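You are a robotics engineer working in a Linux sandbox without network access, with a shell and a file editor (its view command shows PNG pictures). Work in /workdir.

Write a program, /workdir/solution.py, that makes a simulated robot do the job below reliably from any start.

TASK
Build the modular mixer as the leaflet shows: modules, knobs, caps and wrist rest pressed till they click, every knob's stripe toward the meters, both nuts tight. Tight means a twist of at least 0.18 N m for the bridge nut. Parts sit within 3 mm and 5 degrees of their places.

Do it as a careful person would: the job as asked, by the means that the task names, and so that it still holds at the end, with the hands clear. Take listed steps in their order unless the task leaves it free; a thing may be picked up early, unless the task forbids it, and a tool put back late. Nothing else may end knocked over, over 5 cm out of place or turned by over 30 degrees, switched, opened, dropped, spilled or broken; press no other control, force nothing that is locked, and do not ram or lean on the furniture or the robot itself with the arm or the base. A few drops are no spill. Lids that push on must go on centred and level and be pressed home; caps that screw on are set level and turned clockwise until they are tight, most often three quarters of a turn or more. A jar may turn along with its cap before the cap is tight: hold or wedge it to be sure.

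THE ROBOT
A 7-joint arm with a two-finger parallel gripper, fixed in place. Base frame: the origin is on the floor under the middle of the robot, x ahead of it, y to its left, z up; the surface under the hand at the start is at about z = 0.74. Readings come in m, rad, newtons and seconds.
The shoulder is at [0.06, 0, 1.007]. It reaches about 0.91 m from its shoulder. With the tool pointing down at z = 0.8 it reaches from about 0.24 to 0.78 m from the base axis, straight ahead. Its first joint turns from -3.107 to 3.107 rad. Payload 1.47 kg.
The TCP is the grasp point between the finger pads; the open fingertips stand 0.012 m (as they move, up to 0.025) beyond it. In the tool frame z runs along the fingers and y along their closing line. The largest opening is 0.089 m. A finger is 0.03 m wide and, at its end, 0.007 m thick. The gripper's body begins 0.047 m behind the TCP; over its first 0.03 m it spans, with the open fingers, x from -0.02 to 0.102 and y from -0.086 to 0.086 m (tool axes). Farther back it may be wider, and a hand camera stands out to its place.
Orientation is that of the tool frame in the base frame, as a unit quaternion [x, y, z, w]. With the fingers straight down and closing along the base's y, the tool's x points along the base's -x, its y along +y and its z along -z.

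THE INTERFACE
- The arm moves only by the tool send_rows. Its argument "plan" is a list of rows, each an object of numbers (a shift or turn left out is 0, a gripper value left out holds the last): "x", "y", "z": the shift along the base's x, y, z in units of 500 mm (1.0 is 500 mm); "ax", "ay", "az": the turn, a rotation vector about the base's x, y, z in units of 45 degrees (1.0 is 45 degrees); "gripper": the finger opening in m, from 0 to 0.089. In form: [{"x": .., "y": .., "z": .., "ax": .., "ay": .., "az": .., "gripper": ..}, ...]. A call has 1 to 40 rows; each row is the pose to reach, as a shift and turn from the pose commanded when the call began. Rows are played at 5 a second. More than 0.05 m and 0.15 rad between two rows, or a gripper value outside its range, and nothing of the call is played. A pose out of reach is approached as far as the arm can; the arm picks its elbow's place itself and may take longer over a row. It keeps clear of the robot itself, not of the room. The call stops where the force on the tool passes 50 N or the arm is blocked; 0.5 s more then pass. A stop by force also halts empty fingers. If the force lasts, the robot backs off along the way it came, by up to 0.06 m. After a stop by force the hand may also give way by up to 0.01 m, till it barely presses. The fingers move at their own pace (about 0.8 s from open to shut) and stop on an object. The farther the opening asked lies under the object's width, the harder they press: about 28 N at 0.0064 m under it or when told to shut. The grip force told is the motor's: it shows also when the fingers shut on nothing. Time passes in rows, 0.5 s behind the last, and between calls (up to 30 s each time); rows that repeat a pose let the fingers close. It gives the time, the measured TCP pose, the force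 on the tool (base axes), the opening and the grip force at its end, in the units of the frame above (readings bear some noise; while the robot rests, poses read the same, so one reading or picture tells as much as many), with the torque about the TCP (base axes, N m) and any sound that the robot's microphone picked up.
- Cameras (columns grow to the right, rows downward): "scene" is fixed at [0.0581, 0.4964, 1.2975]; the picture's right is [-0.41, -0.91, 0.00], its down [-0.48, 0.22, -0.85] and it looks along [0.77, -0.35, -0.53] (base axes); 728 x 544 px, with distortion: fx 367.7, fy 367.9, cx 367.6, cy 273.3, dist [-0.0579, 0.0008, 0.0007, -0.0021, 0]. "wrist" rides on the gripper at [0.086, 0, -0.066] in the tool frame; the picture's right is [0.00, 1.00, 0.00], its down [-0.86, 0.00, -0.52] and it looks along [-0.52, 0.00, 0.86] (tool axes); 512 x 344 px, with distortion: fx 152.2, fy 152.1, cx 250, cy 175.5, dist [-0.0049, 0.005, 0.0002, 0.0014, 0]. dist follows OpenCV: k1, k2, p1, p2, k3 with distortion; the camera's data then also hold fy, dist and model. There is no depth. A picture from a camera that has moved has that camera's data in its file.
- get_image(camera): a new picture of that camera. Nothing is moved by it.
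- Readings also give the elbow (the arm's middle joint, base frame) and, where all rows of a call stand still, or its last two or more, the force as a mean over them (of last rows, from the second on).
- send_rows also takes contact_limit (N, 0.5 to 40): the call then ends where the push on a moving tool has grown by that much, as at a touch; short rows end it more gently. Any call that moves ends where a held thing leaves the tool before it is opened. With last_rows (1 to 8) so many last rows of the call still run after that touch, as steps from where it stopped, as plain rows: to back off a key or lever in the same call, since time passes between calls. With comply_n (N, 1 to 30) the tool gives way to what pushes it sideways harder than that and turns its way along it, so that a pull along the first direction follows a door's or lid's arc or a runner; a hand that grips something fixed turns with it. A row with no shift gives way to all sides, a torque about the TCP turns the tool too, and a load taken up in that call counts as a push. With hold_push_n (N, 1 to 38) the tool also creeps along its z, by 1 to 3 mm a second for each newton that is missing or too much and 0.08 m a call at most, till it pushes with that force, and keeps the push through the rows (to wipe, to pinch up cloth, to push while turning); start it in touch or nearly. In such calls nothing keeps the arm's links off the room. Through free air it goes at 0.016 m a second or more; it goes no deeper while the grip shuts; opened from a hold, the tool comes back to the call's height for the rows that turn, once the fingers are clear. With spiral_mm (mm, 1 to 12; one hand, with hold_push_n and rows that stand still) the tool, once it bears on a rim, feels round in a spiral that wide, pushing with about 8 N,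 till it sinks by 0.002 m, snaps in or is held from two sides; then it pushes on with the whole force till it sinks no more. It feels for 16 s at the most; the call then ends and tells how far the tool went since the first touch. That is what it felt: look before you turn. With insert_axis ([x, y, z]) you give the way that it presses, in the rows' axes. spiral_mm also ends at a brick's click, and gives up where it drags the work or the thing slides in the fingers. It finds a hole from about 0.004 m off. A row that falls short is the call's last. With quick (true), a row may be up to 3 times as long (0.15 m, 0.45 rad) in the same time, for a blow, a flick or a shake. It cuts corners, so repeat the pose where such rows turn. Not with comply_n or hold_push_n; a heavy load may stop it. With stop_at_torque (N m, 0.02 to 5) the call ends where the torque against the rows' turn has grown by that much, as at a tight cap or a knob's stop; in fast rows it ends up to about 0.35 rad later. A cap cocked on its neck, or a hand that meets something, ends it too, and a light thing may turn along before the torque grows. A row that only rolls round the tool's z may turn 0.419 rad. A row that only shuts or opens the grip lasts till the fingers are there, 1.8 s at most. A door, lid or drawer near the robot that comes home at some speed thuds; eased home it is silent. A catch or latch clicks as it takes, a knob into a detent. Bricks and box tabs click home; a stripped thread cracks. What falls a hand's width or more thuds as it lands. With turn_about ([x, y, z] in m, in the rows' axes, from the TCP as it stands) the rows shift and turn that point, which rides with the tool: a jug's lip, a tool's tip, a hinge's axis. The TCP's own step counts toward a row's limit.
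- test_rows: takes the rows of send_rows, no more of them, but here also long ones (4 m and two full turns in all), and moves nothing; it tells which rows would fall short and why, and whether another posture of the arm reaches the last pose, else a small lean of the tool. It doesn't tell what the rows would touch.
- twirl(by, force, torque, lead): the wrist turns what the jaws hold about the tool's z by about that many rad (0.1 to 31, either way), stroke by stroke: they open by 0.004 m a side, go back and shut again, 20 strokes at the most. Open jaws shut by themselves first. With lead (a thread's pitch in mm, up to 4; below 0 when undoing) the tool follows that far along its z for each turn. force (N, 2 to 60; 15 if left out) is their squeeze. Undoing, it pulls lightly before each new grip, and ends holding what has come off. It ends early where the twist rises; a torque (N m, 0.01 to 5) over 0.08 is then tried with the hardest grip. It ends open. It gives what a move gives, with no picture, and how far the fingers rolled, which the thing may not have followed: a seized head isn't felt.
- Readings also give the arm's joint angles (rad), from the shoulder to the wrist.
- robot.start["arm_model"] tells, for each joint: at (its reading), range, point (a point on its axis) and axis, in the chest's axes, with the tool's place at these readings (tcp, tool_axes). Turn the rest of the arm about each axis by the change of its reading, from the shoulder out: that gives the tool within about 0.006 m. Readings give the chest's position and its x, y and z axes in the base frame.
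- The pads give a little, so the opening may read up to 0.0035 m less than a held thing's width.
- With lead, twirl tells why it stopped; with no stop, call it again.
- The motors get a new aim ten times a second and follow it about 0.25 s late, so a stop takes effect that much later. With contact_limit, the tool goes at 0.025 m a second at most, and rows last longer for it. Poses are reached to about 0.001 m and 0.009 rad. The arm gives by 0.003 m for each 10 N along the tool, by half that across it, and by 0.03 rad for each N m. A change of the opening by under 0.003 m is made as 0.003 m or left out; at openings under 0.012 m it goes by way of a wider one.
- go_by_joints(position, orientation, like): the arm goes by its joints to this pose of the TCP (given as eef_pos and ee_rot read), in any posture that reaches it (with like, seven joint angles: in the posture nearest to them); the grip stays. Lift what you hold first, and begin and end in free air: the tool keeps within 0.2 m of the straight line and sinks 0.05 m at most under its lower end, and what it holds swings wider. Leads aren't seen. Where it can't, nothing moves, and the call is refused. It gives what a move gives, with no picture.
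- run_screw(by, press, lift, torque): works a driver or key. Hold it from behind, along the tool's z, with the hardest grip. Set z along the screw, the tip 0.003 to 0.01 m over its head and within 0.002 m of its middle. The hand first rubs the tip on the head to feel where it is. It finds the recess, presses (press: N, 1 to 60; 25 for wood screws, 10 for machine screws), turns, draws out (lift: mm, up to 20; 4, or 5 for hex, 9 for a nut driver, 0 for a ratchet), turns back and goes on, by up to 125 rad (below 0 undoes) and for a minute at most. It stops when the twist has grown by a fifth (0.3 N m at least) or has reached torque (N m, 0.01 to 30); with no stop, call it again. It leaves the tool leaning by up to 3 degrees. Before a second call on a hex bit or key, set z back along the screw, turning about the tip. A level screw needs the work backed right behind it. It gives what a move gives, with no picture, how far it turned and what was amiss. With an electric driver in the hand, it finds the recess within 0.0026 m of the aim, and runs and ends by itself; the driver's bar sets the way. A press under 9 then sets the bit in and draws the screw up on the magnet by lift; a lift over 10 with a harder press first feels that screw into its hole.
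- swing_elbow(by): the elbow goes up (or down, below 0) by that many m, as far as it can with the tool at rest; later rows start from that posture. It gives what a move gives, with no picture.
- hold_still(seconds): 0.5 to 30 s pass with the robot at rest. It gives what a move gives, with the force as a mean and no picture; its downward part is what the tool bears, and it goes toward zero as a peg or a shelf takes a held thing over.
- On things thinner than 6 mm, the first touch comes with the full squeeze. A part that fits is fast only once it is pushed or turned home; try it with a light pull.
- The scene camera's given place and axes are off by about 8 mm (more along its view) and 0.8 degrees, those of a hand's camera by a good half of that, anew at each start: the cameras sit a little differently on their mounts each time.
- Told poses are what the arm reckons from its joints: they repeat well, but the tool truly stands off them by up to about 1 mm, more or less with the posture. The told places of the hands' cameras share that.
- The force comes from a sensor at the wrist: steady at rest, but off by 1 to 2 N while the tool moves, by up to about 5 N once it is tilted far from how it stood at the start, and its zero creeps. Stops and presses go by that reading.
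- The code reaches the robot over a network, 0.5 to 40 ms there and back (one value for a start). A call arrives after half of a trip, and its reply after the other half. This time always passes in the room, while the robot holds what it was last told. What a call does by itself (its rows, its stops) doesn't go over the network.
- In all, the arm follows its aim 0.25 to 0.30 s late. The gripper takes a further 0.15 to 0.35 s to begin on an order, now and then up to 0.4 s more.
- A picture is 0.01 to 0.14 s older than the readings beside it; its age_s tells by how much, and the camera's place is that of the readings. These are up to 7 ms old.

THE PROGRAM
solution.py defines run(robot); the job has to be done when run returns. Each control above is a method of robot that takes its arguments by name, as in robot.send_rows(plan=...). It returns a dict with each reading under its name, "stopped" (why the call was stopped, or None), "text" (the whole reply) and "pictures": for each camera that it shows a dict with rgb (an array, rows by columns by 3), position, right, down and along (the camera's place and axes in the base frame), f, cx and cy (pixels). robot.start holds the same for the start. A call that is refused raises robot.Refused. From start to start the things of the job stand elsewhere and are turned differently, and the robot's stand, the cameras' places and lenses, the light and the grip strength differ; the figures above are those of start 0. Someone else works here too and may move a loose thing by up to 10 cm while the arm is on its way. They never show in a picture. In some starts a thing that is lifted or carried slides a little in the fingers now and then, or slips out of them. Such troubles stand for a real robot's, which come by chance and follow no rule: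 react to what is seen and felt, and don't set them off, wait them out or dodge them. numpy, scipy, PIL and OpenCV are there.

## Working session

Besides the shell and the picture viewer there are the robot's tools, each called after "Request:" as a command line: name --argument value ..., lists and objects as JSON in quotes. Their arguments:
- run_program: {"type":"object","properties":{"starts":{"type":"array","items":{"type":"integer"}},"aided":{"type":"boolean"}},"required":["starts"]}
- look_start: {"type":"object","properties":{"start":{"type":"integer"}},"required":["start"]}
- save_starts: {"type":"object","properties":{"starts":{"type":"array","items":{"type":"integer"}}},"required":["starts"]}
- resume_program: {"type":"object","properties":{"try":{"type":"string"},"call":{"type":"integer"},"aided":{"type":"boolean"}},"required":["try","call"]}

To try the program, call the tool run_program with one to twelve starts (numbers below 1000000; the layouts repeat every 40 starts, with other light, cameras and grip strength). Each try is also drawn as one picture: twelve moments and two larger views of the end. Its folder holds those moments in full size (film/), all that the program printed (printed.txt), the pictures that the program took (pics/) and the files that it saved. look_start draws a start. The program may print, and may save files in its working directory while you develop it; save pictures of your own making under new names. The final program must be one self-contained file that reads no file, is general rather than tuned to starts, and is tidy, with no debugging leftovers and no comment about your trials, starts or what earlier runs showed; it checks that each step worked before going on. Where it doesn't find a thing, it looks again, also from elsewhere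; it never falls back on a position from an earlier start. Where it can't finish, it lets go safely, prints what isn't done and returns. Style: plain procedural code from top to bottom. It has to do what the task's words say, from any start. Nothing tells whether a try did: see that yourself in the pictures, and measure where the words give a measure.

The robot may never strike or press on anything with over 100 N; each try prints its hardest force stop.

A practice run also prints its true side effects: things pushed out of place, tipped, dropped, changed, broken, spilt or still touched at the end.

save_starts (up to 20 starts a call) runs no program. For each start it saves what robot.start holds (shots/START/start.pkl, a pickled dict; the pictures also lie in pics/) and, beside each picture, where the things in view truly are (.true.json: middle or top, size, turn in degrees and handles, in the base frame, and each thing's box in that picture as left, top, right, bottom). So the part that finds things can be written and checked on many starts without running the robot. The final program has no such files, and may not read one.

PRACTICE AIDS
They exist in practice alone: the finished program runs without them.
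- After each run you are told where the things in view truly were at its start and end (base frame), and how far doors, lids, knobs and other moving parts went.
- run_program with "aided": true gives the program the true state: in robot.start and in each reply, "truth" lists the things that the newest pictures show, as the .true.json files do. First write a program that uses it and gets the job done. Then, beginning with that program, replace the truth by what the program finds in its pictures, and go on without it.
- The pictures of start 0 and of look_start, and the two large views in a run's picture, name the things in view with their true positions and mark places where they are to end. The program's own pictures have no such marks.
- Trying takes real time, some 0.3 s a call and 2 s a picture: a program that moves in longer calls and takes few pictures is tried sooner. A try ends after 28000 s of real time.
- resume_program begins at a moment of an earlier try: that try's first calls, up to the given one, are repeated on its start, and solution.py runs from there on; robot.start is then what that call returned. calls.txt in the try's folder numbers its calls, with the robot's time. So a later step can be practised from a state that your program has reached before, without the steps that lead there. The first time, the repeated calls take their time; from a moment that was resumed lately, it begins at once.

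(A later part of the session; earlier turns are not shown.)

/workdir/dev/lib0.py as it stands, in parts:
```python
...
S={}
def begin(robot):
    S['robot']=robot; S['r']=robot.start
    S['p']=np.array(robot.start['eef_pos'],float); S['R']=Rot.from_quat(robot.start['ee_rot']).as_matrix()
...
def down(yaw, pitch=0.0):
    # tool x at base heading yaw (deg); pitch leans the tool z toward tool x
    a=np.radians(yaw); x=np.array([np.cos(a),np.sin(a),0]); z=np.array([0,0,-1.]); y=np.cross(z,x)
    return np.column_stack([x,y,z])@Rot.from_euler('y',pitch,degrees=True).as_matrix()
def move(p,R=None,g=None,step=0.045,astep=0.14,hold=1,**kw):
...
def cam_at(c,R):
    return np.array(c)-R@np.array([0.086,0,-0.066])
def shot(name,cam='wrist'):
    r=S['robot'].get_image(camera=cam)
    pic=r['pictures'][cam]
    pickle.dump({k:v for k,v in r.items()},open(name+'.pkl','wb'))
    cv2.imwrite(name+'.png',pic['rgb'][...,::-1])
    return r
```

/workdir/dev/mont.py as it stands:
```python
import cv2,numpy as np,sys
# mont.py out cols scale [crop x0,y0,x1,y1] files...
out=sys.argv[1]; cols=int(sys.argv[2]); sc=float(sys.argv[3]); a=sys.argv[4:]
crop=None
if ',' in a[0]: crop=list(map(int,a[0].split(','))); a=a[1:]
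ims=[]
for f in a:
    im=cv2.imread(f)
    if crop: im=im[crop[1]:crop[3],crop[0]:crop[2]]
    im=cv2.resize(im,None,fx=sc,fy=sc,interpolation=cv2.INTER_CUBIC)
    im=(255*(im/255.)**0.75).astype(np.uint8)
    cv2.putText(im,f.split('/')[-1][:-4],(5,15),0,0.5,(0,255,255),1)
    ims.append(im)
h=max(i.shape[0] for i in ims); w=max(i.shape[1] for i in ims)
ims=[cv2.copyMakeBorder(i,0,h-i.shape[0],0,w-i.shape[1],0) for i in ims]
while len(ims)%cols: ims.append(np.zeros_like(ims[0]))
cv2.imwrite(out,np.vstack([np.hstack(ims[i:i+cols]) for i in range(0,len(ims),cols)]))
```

View /workdir/v/t.png

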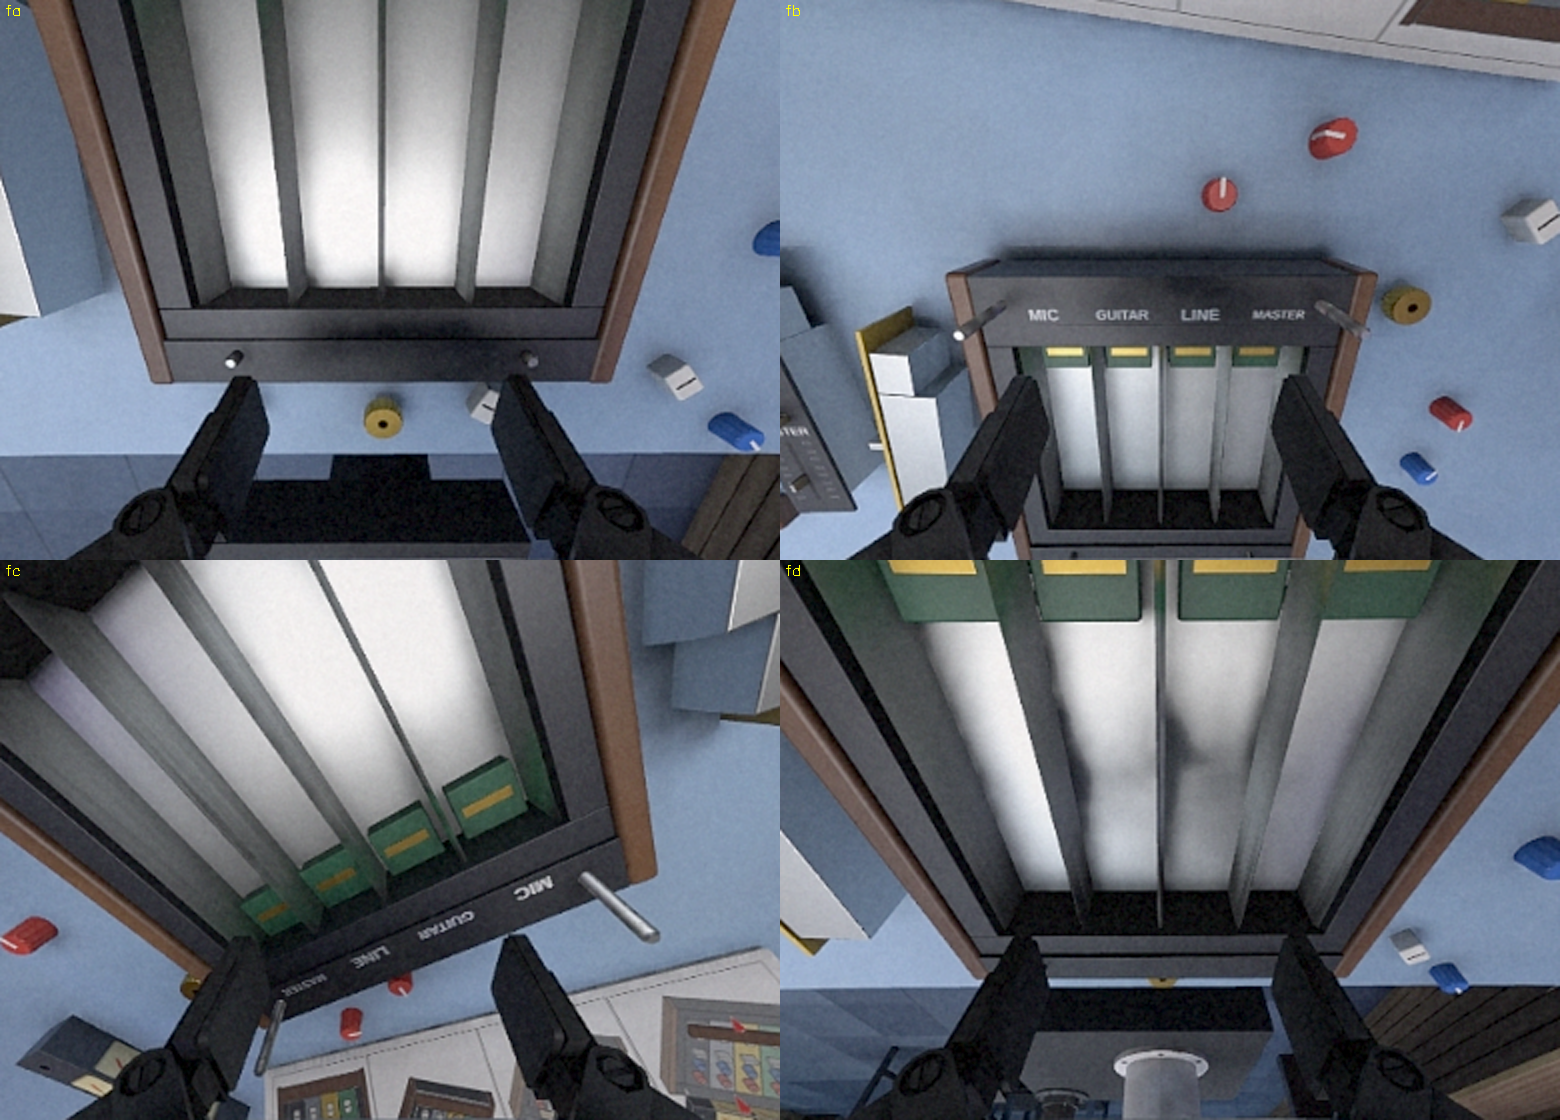

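View /workdir/v/t2.png

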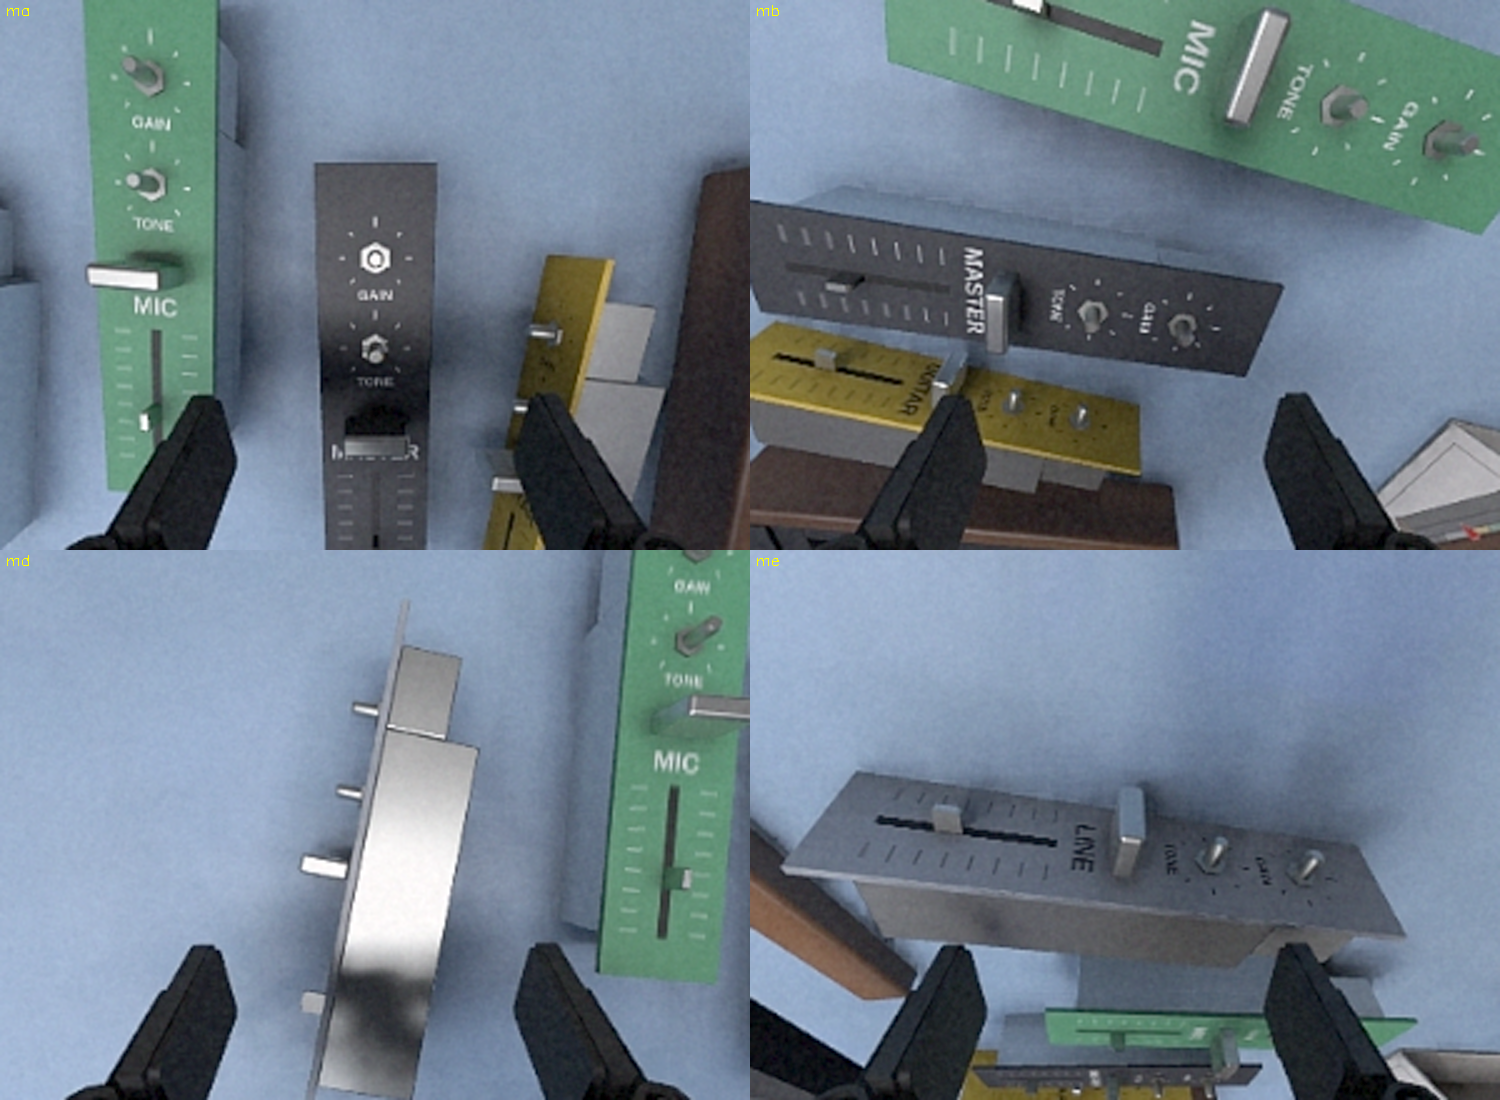

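```bash
cd /workdir/runs/005_start6; python3 ../../dev/mont.py ../../v/t.png 3 1.7 100,30,400,260 ka.png kb.png ca.png wa.png wb.png mg.png ba.png bb.png bc.png
```

```text
(no output)
```

View /workdir/v/t.png

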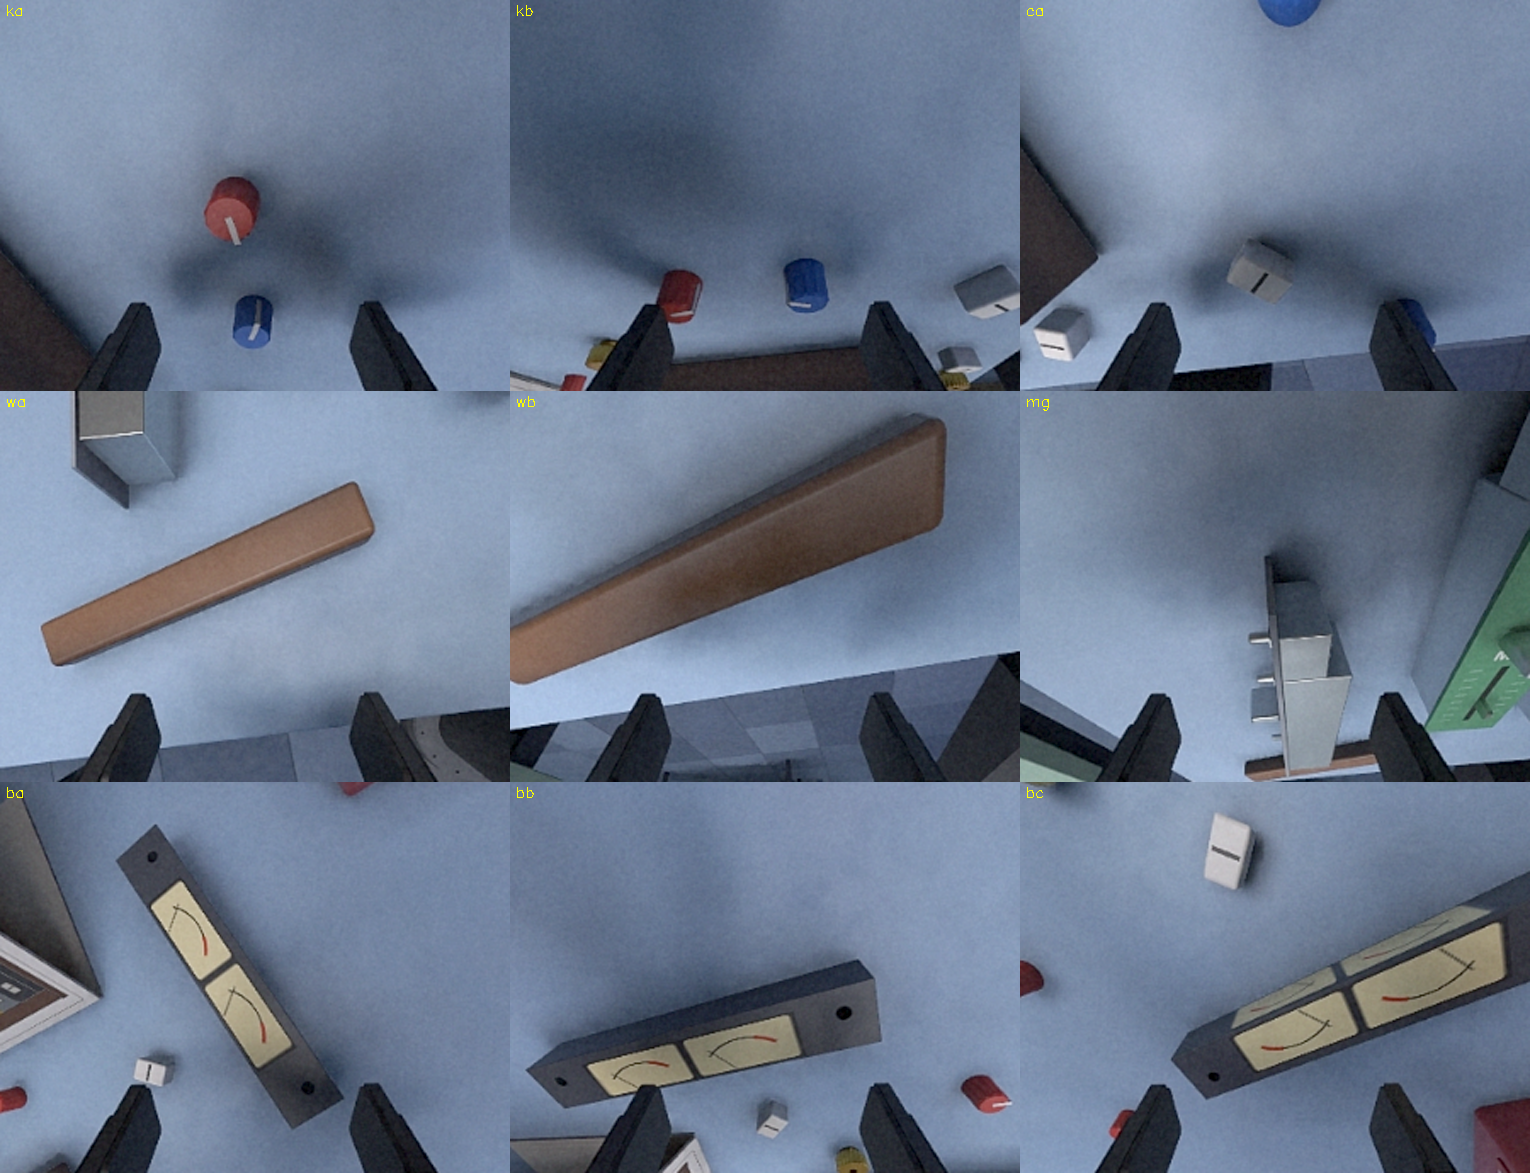

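```bash
cd /workdir
cat > dev/vis.py <<'EOF'
import numpy as np, cv2, pickle, json
from scipy.spatial.transform import Rotation as Rot
from scipy.optimize import least_squares
def load(f,cam='wrist'):
    return pickle.load(open(f,'rb'))['pictures'][cam]
def campose(p,d=np.zeros(6)):
    R=np.column_stack([p['right'],p['down'],p['along']]); U,_,V=np.linalg.svd(R); R=U@V
    return p['position']+R@d[:3], R@Rot.from_rotvec(d[3:]).as_matrix()
def proj(p,X,d=np.zeros(6)):
    c,R=campose(p,d); Y=(np.asarray(X)-c)@R
    x=Y[...,0]/Y[...,2]; y=Y[...,1]/Y[...,2]; k1,k2,p1,p2,k3=p['dist']; r=x*x+y*y
    s=1+r*(k1+r*(k2+r*k3))
    return np.stack([p['f']*(x*s+2*p1*x*y+p2*(r+2*x*x))+p['cx'], p['fy']*(y*s+p1*(r+2*y*y)+2*p2*x*y)+p['cy']],-1)
def rays(p,u,d=np.zeros(6)):
    K=np.array([[p['f'],0,p['cx']],[0,p['fy'],p['cy']],[0,0,1]])
    n=cv2.undistortPoints(np.float64(u).reshape(-1,1,2),K,p['dist'])[:,0]
    c,R=campose(p,d); v=np.c_[n,np.ones(len(n))]@R.T
    return c,v/np.linalg.norm(v,axis=1)[:,None]
def warp(p,o,ex,ey,w,h,res,d=np.zeros(6)):
    a,b=np.meshgrid((np.arange(w)-w/2)*res,(np.arange(h)-h/2)*res)
    X=np.array(o)+a[...,None]*np.array(ex)+b[...,None]*np.array(ey)
    u=proj(p,X,d).astype(np.float32)
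    return cv2.remap(p['rgb'],u[...,0],u[...,1],cv2.INTER_CUBIC),u
def tri(ps,us,d=np.zeros(6)):
    A=np.zeros((3,3));B=np.zeros(3)
    for p,u in zip(ps,us):
        c,v=rays(p,[u],d);M=np.eye(3)-np.outer(v[0],v[0]);A+=M;B+=M@c
    return np.linalg.solve(A,B)
def show(name,im,g=0.75):
    cv2.imwrite('/workdir/v/'+name,(255*(np.clip(im,0,255)[...,::-1]/255.)**g).astype(np.uint8))
EOF
cat > dev/m1.py <<'EOF'
from vis import *
D='/workdir/runs/005_start6/'
P=[load(D+f'f{i}.pkl') for i in range(6)]
ims=[warp(p,[0.478,0,0.783],[0,-1,0],[-1,0,0],500,500,0.0006)[0] for p in P]
show('t.png',np.vstack([np.hstack(ims[:3]),np.hstack(ims[3:])]),0.6)
EOF
cd dev; python3 m1.py
```

```text
(no output)
```

View /workdir/v/t.png

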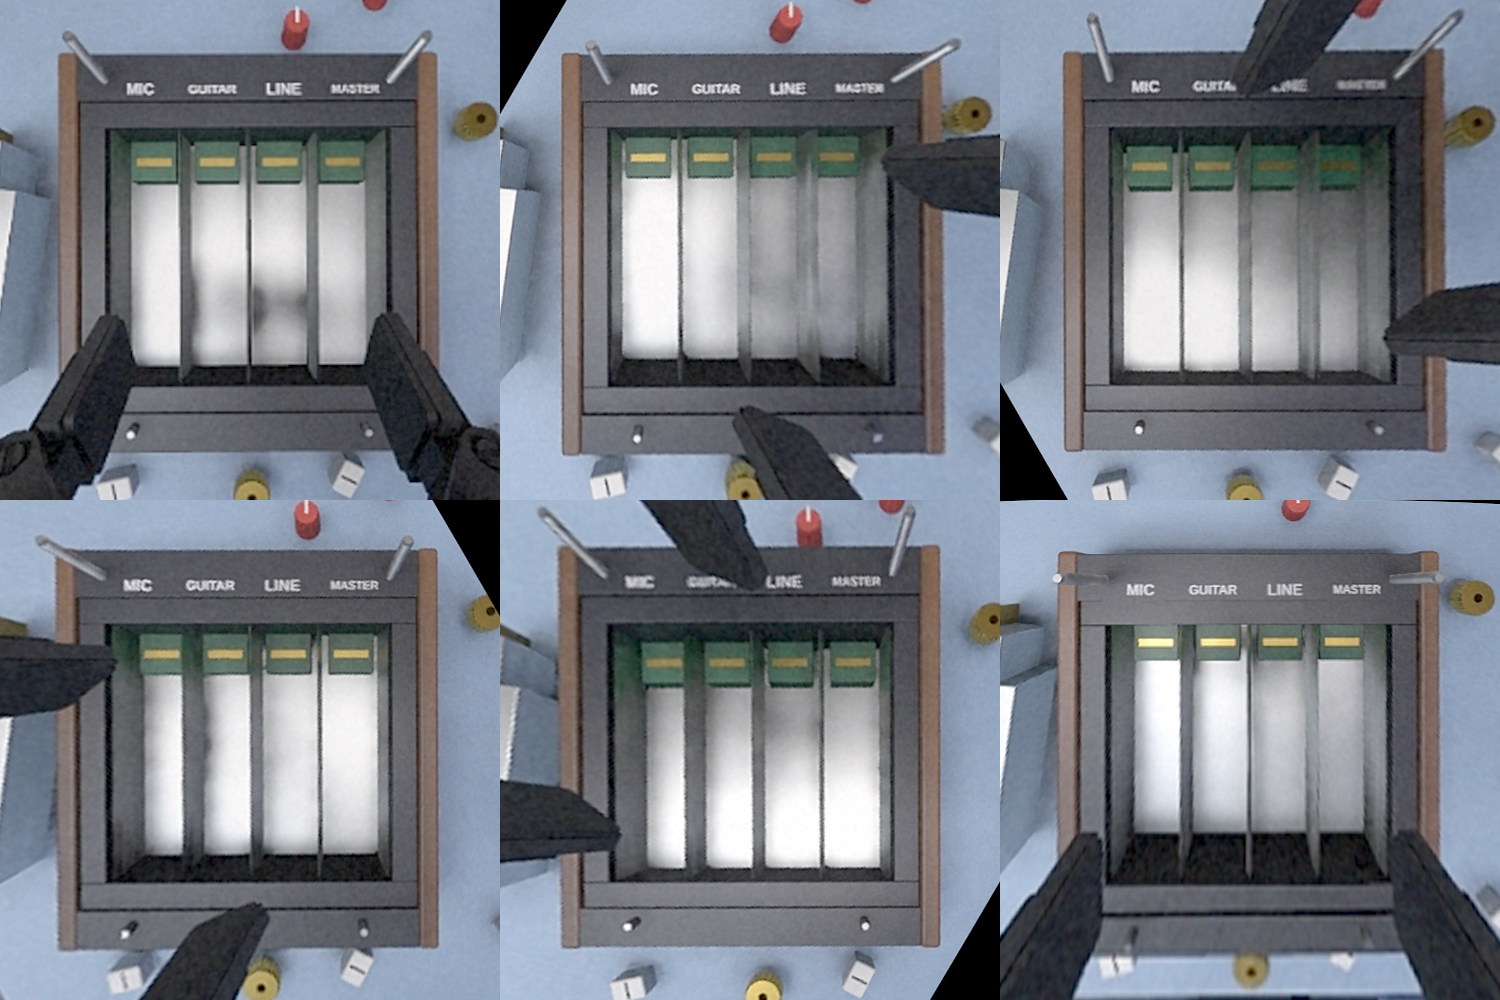

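```bash
cd /workdir/dev; cat > m2.py <<'EOF'
from vis import *
import glob
D='/workdir/runs/005_start6/'
N=sorted(f.split('/')[-1][:-4] for f in glob.glob(D+'*.pkl'))
P=[load(D+n+'.pkl') for n in N]
X=[[0.578,y,0.777] for y in (0.068,0.023,-0.021,-0.066)]+[[0.538,y,0.755] for y in (0.066,0.022,-0.022,-0.066)]
X+=[[0.479,-0.229,0.758],[0.67,-0.097,0.758],[0.641,-0.035,0.758],[0.42,-0.221,0.758],[0.625,-0.23,0.756],[0.334,-0.189,0.756]]
X+=[[0.653+0.033,-0.313,0.77],[0.653-0.033,-0.317,0.77],[0.505-0.015,0.26,0.777],[0.505+0.044,0.26,0.777],[0.55,0.342,0.777],[0.61,0.337,0.777]]
X=np.array(X,float); d=np.zeros(6)
for it in range(5):
    obs=[]
    for k,x in enumerate(X):
        hw=(22 if k<8 or k>13 else 14); m=12 if it<2 else 5
        c=[]
        for i,p in enumerate(P):
            u=proj(p,x,d); cc,R=campose(p,d); v=x-cc; dist=np.linalg.norm(v)
            if v@R[:,2]<0.05 or not(30<u[0]<480 and 15<u[1]<230) or dist>0.26 or -v[2]/dist<0.6: continue
            c.append((dist/(-v[2]/dist)**2,i,warp(p,x,[1,0,0],[0,1,0],2*(hw+m),2*(hw+m),0.0005,d)[0]))
        if len(c)<2: continue
        best=[]
        for _,i0,w0 in c:
            o=[]
            for _,i,w in c:
                s=cv2.matchTemplate(np.float32(w).sum(2),np.float32(w0[m:-m,m:-m]).sum(2),cv2.TM_CCOEFF_NORMED)
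                _,mx,_,(a,b)=cv2.minMaxLoc(s)
                if mx<0.8 or min(a,b)==0 or max(a,b)==2*m: continue
                da=0.5*(s[b,a-1]-s[b,a+1])/(s[b,a-1]-2*mx+s[b,a+1]); db=0.5*(s[b-1,a]-s[b+1,a])/(s[b-1,a]-2*mx+s[b+1,a])
                o.append((k,i,proj(P[i],x+np.array([a+da-m,b+db-m,0])*0.0005,d)))
            if len(o)>len(best): best=o
        if len(best)>1: obs+=best
    def res(v):
        dd=v[:6]; XX=v[6:].reshape(-1,3)
        return np.r_[np.concatenate([proj(P[i],XX[k],dd)-u for k,i,u in obs]),(XX-X).ravel()*5,(XX[[8,9,10,11],2]-0.758)*300]
    s=least_squares(res,np.r_[d,X.ravel()],loss='soft_l1',f_scale=0.3,x_scale=0.001)
    d=s.x[:6]; X=s.x[6:].reshape(-1,3)
    print(len(obs),np.round(d*1000,2),np.median(np.abs(s.fun[:2*len(obs)])))
for k,x in enumerate(X): print(np.round(x,4),sum(o[0]==k for o in obs))
np.save('d6.npy',d)
EOF
python3 m2.py
```

```text
83 [-0.51 -0.36 -6.19  4.46  7.21  4.  ] 0.1140873010801613
89 [-0.24 -0.54 -5.97  3.92  6.    6.25] 0.10615963287037289
87 [-0.25 -0.51 -5.99  4.05  6.3   5.44] 0.09483830784729719
88 [-0.43 -0.37 -6.03  4.71  7.1   5.26] 0.09724980766355884
86 [-0.29 -0.51 -6.04  4.15  6.49  5.1 ] 0.09793523401671678
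[0.5795 0.0654 0.7854] 8
[0.5787 0.019  0.7853] 8
[ 0.5794 -0.0233  0.7854] 9
[ 0.5803 -0.0682  0.7853] 7
[0.5413 0.0655 0.7587] 10
[0.5412 0.0228 0.7586] 10
[ 0.5409 -0.0237  0.7586] 8
[ 0.5418 -0.0707  0.7591] 8
[ 0.479 -0.229  0.758] 0
[ 0.67  -0.097  0.758] 0
[ 0.6501 -0.0377  0.7562] 2
[ 0.42  -0.221  0.758] 0
[ 0.6261 -0.2283  0.7556] 2
[ 0.334 -0.189  0.756] 0
[ 0.6905 -0.315   0.7697] 3
[ 0.6211 -0.3186  0.7696] 3
[0.49  0.26  0.777] 0
[0.5501 0.2592 0.7772] 3
[0.5505 0.3463 0.7775] 3
[0.6144 0.3386 0.7779] 2
```

```bash
cd /workdir/dev; cat >> vis.py <<'EOF'
def grid(im,res,step=0.01,flipy=True):
    im=np.ascontiguousarray(im).astype(np.uint8); im=(255*(im/255.)**0.65).astype(np.uint8); h,w=im.shape[:2]; o=im.copy()
    for k in range(-40,41):
        a=int(round(w/2+k*step/res)); b=int(round(h/2+k*step/res))
        if 0<=a<w: cv2.line(o,(a,0),(a,h),(0,255,0),1); cv2.putText(im,str(int(round(k*step*1000))),(a+2,10),0,0.35,(255,0,0),1)
        if 0<=b<h: cv2.line(o,(0,b),(w,b),(0,255,0),1); cv2.putText(im,str(int(round((-k if flipy else k)*step*1000))),(2,b-2),0,0.35,(255,0,0),1)
    return cv2.addWeighted(im,0.85,o,0.15,0)
EOF
cat > m3.py <<'EOF'
from vis import *
D='/workdir/runs/005_start6/'; d=np.load('d6.npy')
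P=[load(D+f'{n}.pkl') for n in 'f0 f1 f2 f3 f4 f5 fa fb'.split()]
ims=[warp(p,[0.478,0,0.785],[0,-1,0],[-1,0,0],1120,1120,0.00025,d)[0] for p in P]
show('t.png',grid(np.median(ims,0),0.00025),1)
EOF
python3 m3.py
```

```text
(no output)
```

View /workdir/v/t.png

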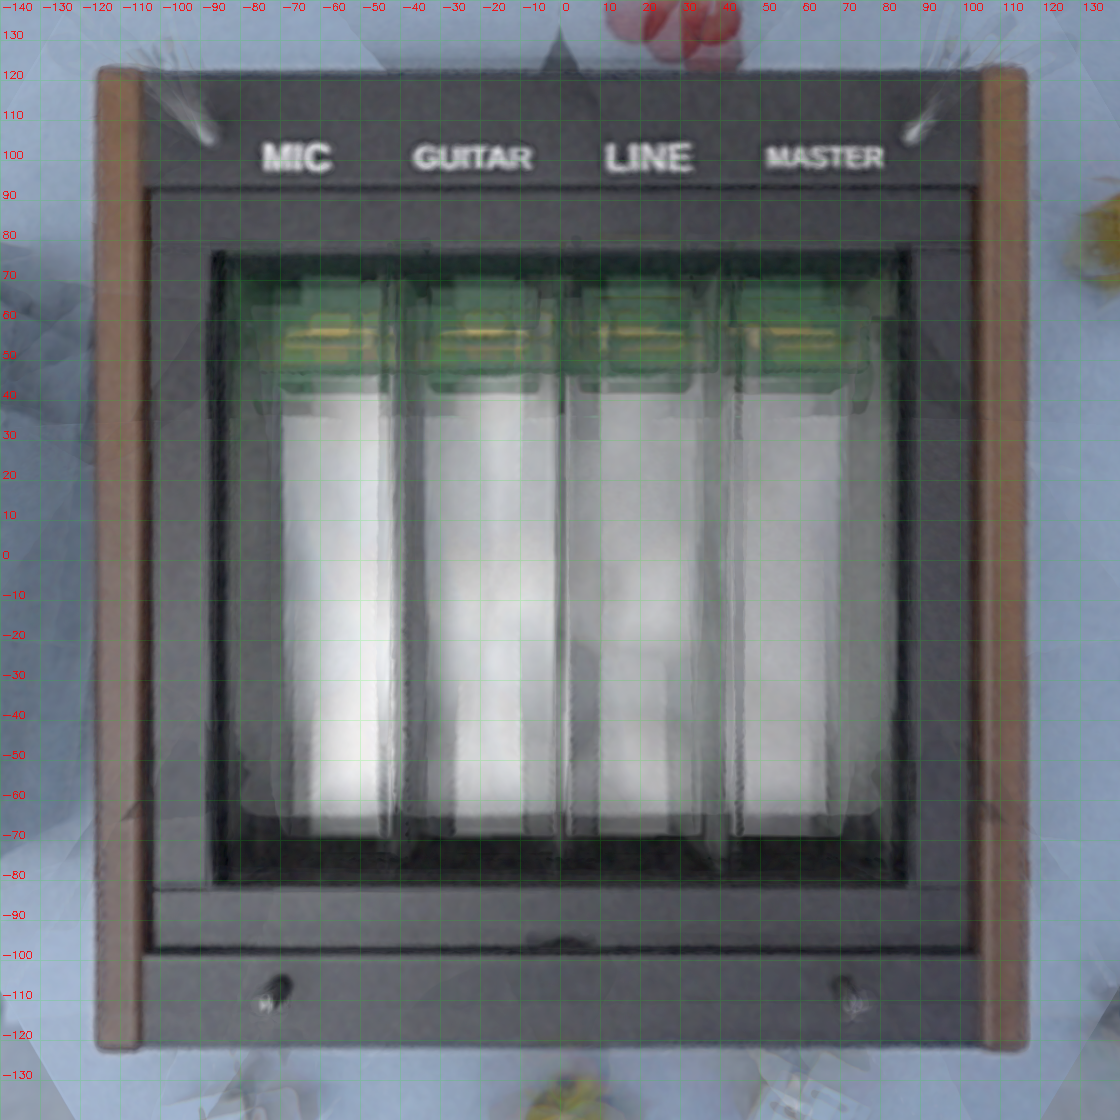

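```bash
cd /workdir/dev; cat >> vis.py <<'EOF'
def grads(p):
    if 'g' not in p:
        im=cv2.GaussianBlur(np.log(np.float32(p['rgb'])+25),(0,0),0.5)
        p['g']=np.dstack([cv2.Sobel(im,-1,1,0)/8,cv2.Sobel(im,-1,0,1)/8])
    return p['g']
def section(P,d,o,e1,e2,el,w,h,res,span,cap=0.08):
    # edge energy of lines along el through o+a*e1+b*e2 (b upward)
    o,e1,e2,el=map(np.array,(o,e1,e2,el))
    a,b=np.meshgrid((np.arange(w)-w/2)*res,-(np.arange(h)-h/2)*res)
    X=o+a[...,None]*e1+b[...,None]*e2; E=0;N=0
    for p in P:
        g=grads(p); s=0; ok=True
        ts=np.linspace(span[0],span[1],12)
        for t in ts:
            u=proj(p,X+t*el,d).astype(np.float32); u2=proj(p,X+(t+0.001)*el,d); tt=u2-u; tt/=np.linalg.norm(tt,axis=2)[...,None]
            G=np.dstack([cv2.remap(g[...,:3].copy(),u[...,0],u[...,1],cv2.INTER_CUBIC),cv2.remap(g[...,3:].copy(),u[...,0],u[...,1],cv2.INTER_CUBIC)])
            s=s+G[...,:3]*(-tt[...,1:2])+G[...,3:]*tt[...,0:1]
            ok=ok&(u[...,1]<270)&(u[...,1]>2)&(u[...,0]>2)&(u[...,0]<509)
        m=np.linalg.norm(s/len(ts),axis=2)
        E=E+np.sqrt(m/(m+cap))*ok; N=N+ok
    E=E/np.maximum(N,1); E=np.clip((E-0.3)/(E.max()-0.3),0,1)**1.5
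    return np.dstack([E*255]*3)
EOF
cat > m4.py <<'EOF'
from vis import *
D='/workdir/runs/005_start6/'; d=np.load('d6.npy')
P=[load(D+f'{n}.pkl') for n in 'f0 f1 f2 f3 f4 f5 f6 fa fb fc fd'.split()]
r=0.00018
a=section(P,d,[0.478,0,0.77],[0,-1,0],[0,0,1],[1,0,0],1500,400,r,(-0.03,0.03))
b=section(P,d,[0.478,0,0.77],[1,0,0],[0,0,1],[0,-1,0],1500,400,r,(-0.035,-0.01))
c=section(P,d,[0.478,0,0.77],[0,-1,0],[0,0,1],[1,0,0],1500,400,r,(0.053,0.073))
show('t.png',np.vstack([grid(x,r) for x in (a,b,c)]),1)
EOF
python3 m4.py
```

```text
(no output)
```

View /workdir/v/t.png

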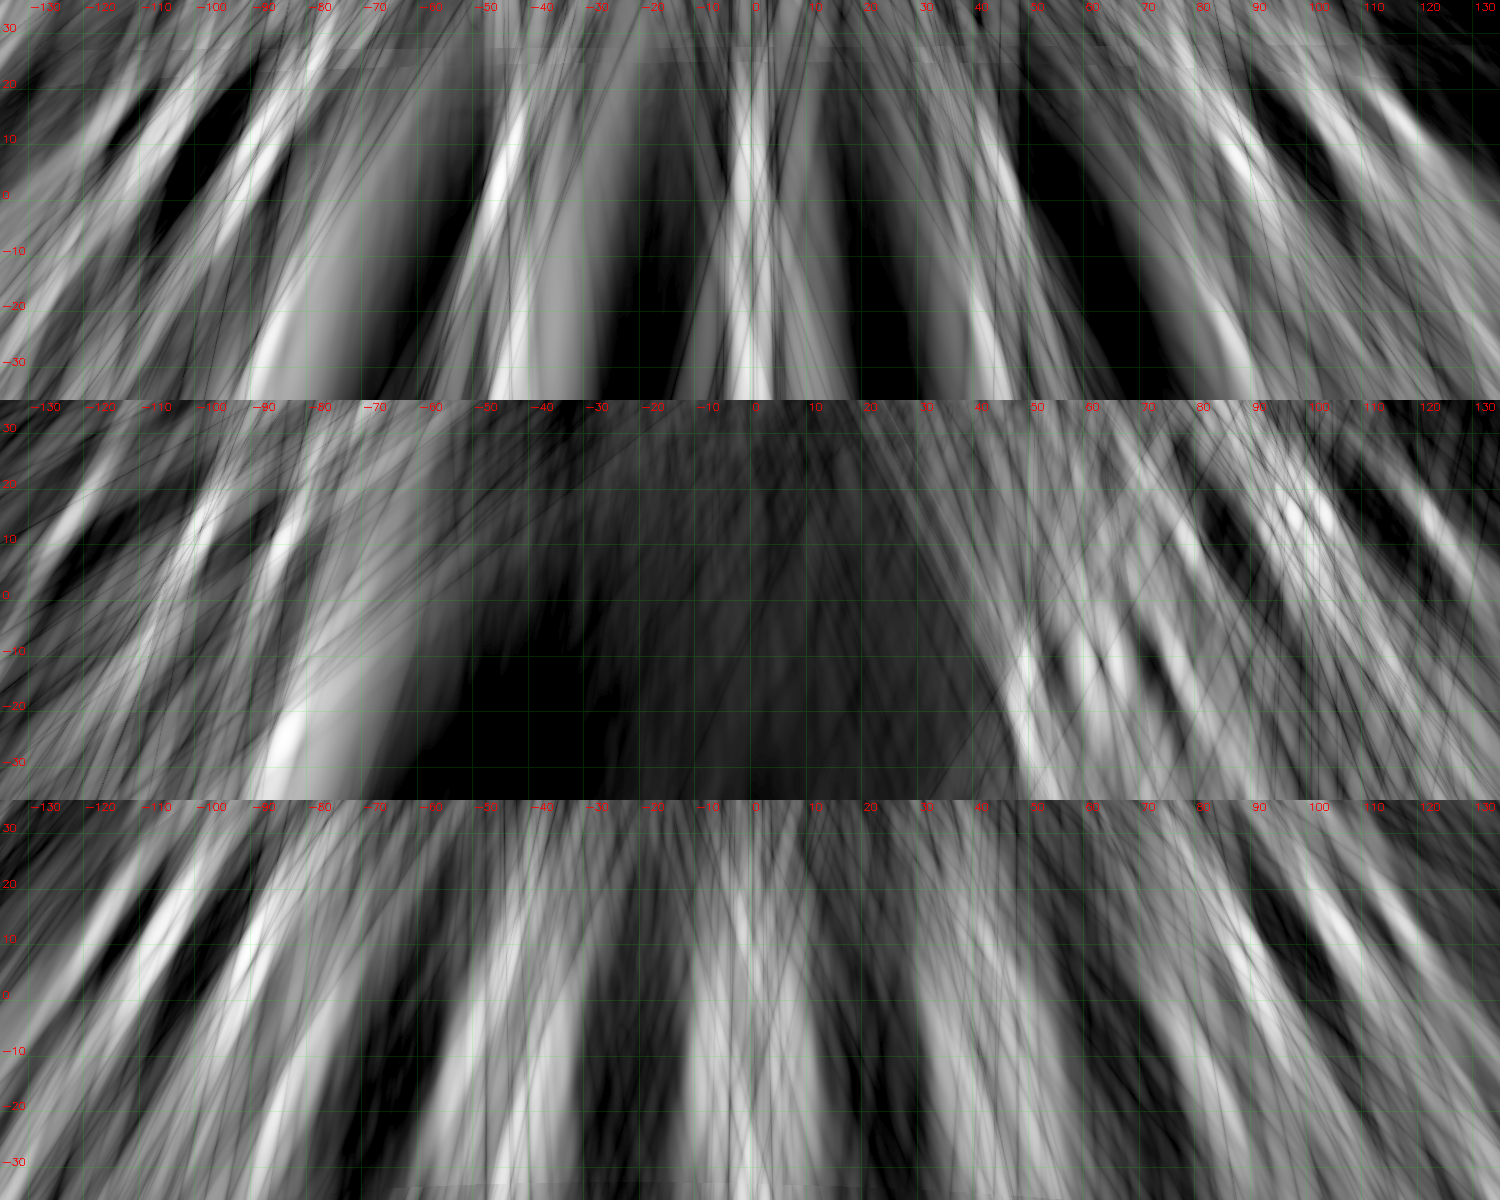

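```bash
cd /workdir; cat >> dev/lib0.py <<'EOF'
def view(name,target,yaw,pitch,dist,off=0,hi=0.88):
    R=down(yaw,pitch)
    al=R@Rot.from_euler('y',-31.14-off,degrees=True).as_matrix()[:,2]
    p=cam_at(np.array(target)-al*dist,R)
    goto(p,R,hi)
    shot(name)
def goto(p,R,hi=0.88,g=None):
    cur=S['p'].copy()
    hi=max(hi,p[2])
    if cur[2]<hi-0.005: move([cur[0],cur[1],hi],hold=0)
    y0=np.degrees(np.arctan2(S['R'][1,0],S['R'][0,0])); yaw=np.degrees(np.arctan2(R[1,0],R[0,0]))
    if abs(y0-yaw)>170: move([S['p'][0],S['p'][1],hi],down((y0+yaw)/2),hold=0)
    r=move([p[0],p[1],hi],R,g=g,hold=0)
    if hi>p[2]: r=move(p,R,hold=2)
    if 'out of reach' in r['text']: print('short',np.round(p,3))
    return r
def brief(r):
    extra=[l for l in r['text'].split('\n') if l.split(':')[0] not in ('time_s','eef_pos','ee_rot','wrist_force','ft_torque','width','finger_force','joint angles','elbow','chest position','chest axes',"joints allow a turn about the tool's z of",'truth')]
    return f"t{r['time_s']} p{r['eef_pos']} F{r['wrist_force']} T{r['ft_torque']} w{r['width']} g{r['finger_force']} {extra}"
EOF
cat dev/lib0.py > solution.py; cat >> solution.py <<'EOF'
def probe(name,x,y,z,yaw=0,g=0.0,hi=0.87):
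    goto([x,y,z],down(yaw),hi=hi,g=g)
    r=move([x,y,z-0.03],step=0.0008,contact_limit=2.0,g=g)
    print(name,brief(r))
def run(robot):
    begin(robot)
    move([0.45,0.2,1.0],down(130)); move([0.45,0.1,1.0],down(0))
    for g in (0.089,0.06,0.04,0.02,0.0):
        probe(f'table{g}',0.5,-0.45,0.772,g=g,hi=0.8)
    shot('closed')
    F=lambda a,b:(0.478+b,-a)
    probe('deck',*F(0,0.108),0.818)
    probe('stud',*F(0.088,0.106),0.858)
    probe('front',*F(0,-0.11),0.818,90)
    probe('peg',*F(0.07,-0.107),0.83,90)
    probe('rim',*F(0.095,0.0),0.815,0)
    probe('div',*F(0,0),0.815,0)
    probe('floor',*F(0.022,0),0.78,0)
    probe('tab',0.505+0.002,0.26,0.83,90)
    probe('shaft',0.505+0.06,0.26,0.825,90)
    probe('stem',0.505-0.055,0.26,0.825,90)
    probe('rest',0.33,0.41,0.79,0)
    probe('nut',0.332,0.0,0.795,90)
    move(S['p']+[0,0,0.1],g=0.089)
    for k,(t,yaw,pitch,dist) in enumerate([([0.478,0.06,0.78],90,-5,0.2),([0.478,-0.06,0.78],-90,-5,0.2),([0.54,0,0.78],0,-5,0.2),([0.40,0,0.78],160,-5,0.2),([0.40,0,0.78],-150,-15,0.17),([0.53,-0.05,0.78],-45,-15,0.2)]):
        view(f'g{k}',t,yaw,pitch,dist,hi=0.92)
    view('h0',[0.56,0.34,0.78],90,-20,0.13,hi=0.92)
    view('h1',[0.56,0.34,0.78],0,31,0.15,hi=0.92)
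    view('h2',[0.60,0.34,0.78],10,-10,0.13,hi=0.92)
    view('h3',[0.51,0.34,0.78],170,-10,0.13,hi=0.92)
    view('h4',[0.511,0.452,0.78],30,31,0.18,hi=0.92)
EOF
```

```text
(no output)
```

Request:
run_program --starts '[6]'

```text
start 6: the program ran to its end; ended at 222 s after 117 calls; force stops 0; side effects: none; picture: runs/006_start6/film.png
truly, at the start (base frame, m): mixer frame middle [0.478, 0.0, 0.783], turned -90.0 degrees; meter bridge middle [0.653, -0.315, 0.755], turned -177.0 degrees; microphone module middle [0.565, 0.341, 0.768], turned -95.0 degrees; guitar module middle [0.472, 0.183, 0.761], turned -98.0 degrees; line module middle [0.511, 0.452, 0.761], turned -101.0 degrees; master module middle [0.505, 0.26, 0.768], turned -90.0 degrees; push-on knob middle [0.479, -0.229, 0.749], turned 91.0 degrees; push-on knob middle [0.451, -0.356, 0.749], turned -68.0 degrees; push-on knob middle [0.67, -0.097, 0.749], turned -10.0 degrees; push-on knob middle [0.641, -0.035, 0.749], turned -89.0 degrees; push-on knob middle [0.359, -0.486, 0.749], turned -151.0 degrees; push-on knob middle [0.29, -0.245, 0.749], turned 137.0 degrees; push-on knob middle [0.429, -0.542, 0.749], turned 90.0 degrees; push-on knob middle [0.42, -0.221, 0.749], turned -121.0 degrees; fader cap middle [0.625, -0.23, 0.748], turned -44.0 degrees; fader cap middle [0.334, -0.189, 0.748], turned -47.0 degrees
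truly, at the end (base frame, m): mixer frame middle [0.478, 0.0, 0.783], turned -90.0 degrees; meter bridge middle [0.653, -0.315, 0.755], turned -177.0 degrees; microphone module middle [0.565, 0.341, 0.768], turned -95.0 degrees; guitar module middle [0.472, 0.183, 0.761], turned -98.0 degrees; line module middle [0.511, 0.452, 0.761], turned -101.0 degrees; master module middle [0.505, 0.26, 0.768], turned -90.0 degrees; push-on knob middle [0.479, -0.229, 0.749], turned 91.0 degrees; push-on knob middle [0.451, -0.356, 0.749], turned -68.0 degrees; push-on knob middle [0.359, -0.486, 0.749], turned -151.0 degrees; push-on knob middle [0.29, -0.245, 0.749], turned 137.0 degrees; push-on knob middle [0.429, -0.542, 0.749], turned 90.0 degrees; push-on knob middle [0.42, -0.221, 0.749], turned -121.0 degrees; fader cap middle [0.625, -0.23, 0.748], turned -44.0 degrees; fader cap middle [0.334, -0.189, 0.748], turned -47.0 degrees; fader cap middle [0.309, 0.096, 0.748], turned -168.0 degrees; fader cap middle [0.316, -0.07, 0.748], turned 63.0 degrees
ong as the tool got"]
stopped stopped in row 20: the force on the tool changed by as much as was asked; the commanded pose now lies on the row's line, as far along as the tool got
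div t90.3 p[0.4781, -0.0008, 0.8012] F[0.1, -0.3, -0.1] T[0.06, 0.03, -0.01] w0.0 g22.4 ["stopped in row 20: the force on the tool changed by as much as was asked; the commanded pose now lies on the row's line, as far along as the tool got"]
stopped stopped in row 15: the force on the tool changed by as much as was asked; the commanded pose now lies on the row's line, as far along as the tool got
floor t96.8 p[0.4783, -0.0214, 0.7702] F[-0.1, 0.0, 0.3] T[0.0, 0.02, -0.01] w0.0 g22.2 ["stopped in row 15: the force on the tool changed by as much as was asked; the commanded pose now lies on the row's line, as far along as the tool got"]
stopped stopped in row 14: the force on the tool changed by as much as was asked; the commanded pose now lies on the row's line, as far along as the tool got
tab t105.4 p[0.5066, 0.2602, 0.8211] F[0.1, -0.1, 0.1] T[0.0, 0.02, 0.0] w0.0 g22.6 ["stopped in row 14: the force on the tool changed by as much as was asked; the commanded pose now lies on the row's line, as far along as the tool got"]
stopped stopped in row 17: the force on the tool changed by as much as was asked; the commanded pose now lies on the row's line, as far along as the tool got
shaft t112.7 p[0.5647, 0.2595, 0.8135] F[-0.2, -0.4, 0.6] T[0.04, 0.02, -0.01] w0.0 g23.0 ["stopped in row 17: the force on the tool changed by as much as was asked; the commanded pose now lies on the row's line, as far along as the tool got"]
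stopped stopped in row 20: the force on the tool changed by as much as was asked; the commanded pose now lies on the row's line, as far along as the tool got
stem t121.4 p[0.4514, 0.2601, 0.8109] F[0.0, -0.1, 0.5] T[0.02, 0.01, 0.0] w0.0 g22.9 ["stopped in row 20: the force on the tool changed by as much as was asked; the commanded pose now lies on the row's line, as far along as the tool got"]
stopped stopped in row 35: the force on the tool changed by as much as was asked; the commanded pose now lies on the row's line, as far along as the tool got
rest t134.3 p[0.3302, 0.41, 0.7642] F[0.3, 0.0, 0.5] T[0.01, 0.05, 0.0] w0.0 g23.0 ["stopped in row 35: the force on the tool changed by as much as was asked; the commanded pose now lies on the row's line, as far along as the tool got"]
nut t148.9 p[0.331, 0.0003, 0.7647] F[0.1, 0.0, 0.1] T[0.02, 0.02, 0.01] w0.0 g23.1 []
```

```bash
cd /workdir/runs/006_start6; grep -v ^stopped printed.txt | cut -c1-110; python3 ../../dev/mont.py ../../v/t.png 3 1.25 50,0,460,300 closed.png g0.png g2.png g3.png g4.png h0.png h2.png h3.png h4.png
```

```text
table0.089 t17.1 p[0.5, -0.4502, 0.7523] F[-0.1, 0.2, 0.6] T[0.0, -0.01, 0.0] w0.0888 g0.1 ["stopped in row 29
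table0.06 t24.6 p[0.4997, -0.4496, 0.7609] F[0.1, -0.1, 0.7] T[0.05, 0.05, 0.0] w0.06 g0.5 ["stopped in row 17
table0.04 t31.0 p[0.5002, -0.4496, 0.7641] F[-0.2, 0.2, 0.4] T[0.01, 0.02, 0.01] w0.04 g0.3 ["stopped in row 1
table0.02 t37.1 p[0.4998, -0.4497, 0.765] F[-0.2, 0.2, 0.5] T[0.01, 0.0, 0.01] w0.0199 g0.6 ["stopped in row 1
table0.0 t43.2 p[0.5, -0.4512, 0.7645] F[-0.1, 0.1, 0.5] T[0.01, -0.01, 0.01] w0.0 g22.9 ["stopped in row 12: 
deck t51.7 p[0.5862, 0.0004, 0.8098] F[-0.2, -0.1, 0.5] T[0.03, 0.0, 0.0] w0.0 g22.8 ["stopped in row 13: the 
stud t58.0 p[0.5833, -0.0879, 0.8494] F[0.0, -0.1, 0.8] T[0.03, 0.04, 0.0] w0.0 g22.4 ["stopped in row 14: the
front t66.2 p[0.3685, -0.0001, 0.8097] F[0.1, -0.2, 0.6] T[0.05, 0.01, 0.01] w0.0 g22.7 ["stopped in row 13: t
peg t73.7 p[0.3713, -0.0701, 0.8175] F[0.1, -0.2, 0.3] T[0.06, -0.01, -0.01] w0.0 g21.9 ["stopped in row 19: t
rim t82.2 p[0.4776, -0.0944, 0.8063] F[-0.2, -0.4, 0.4] T[0.07, 0.0, 0.0] w0.0 g22.3 ["stopped in row 14: the 
div t90.3 p[0.4781, -0.0008, 0.8012] F[0.1, -0.3, -0.1] T[0.06, 0.03, -0.01] w0.0 g22.4 ["stopped in row 20: t
floor t96.8 p[0.4783, -0.0214, 0.7702] F[-0.1, 0.0, 0.3] T[0.0, 0.02, -0.01] w0.0 g22.2 ["stopped in row 15: t
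tab t105.4 p[0.5066, 0.2602, 0.8211] F[0.1, -0.1, 0.1] T[0.0, 0.02, 0.0] w0.0 g22.6 ["stopped in row 14: the f
shaft t112.7 p[0.5647, 0.2595, 0.8135] F[-0.2, -0.4, 0.6] T[0.04, 0.02, -0.01] w0.0 g23.0 ["stopped in row 17:
stem t121.4 p[0.4514, 0.2601, 0.8109] F[0.0, -0.1, 0.5] T[0.02, 0.01, 0.0] w0.0 g22.9 ["stopped in row 20: the
rest t134.3 p[0.3302, 0.41, 0.7642] F[0.3, 0.0, 0.5] T[0.01, 0.05, 0.0] w0.0 g23.0 ["stopped in row 35: the fo
nut t148.9 p[0.331, 0.0003, 0.7647] F[0.1, 0.0, 0.1] T[0.02, 0.02, 0.01] w0.0 g23.1 []
```

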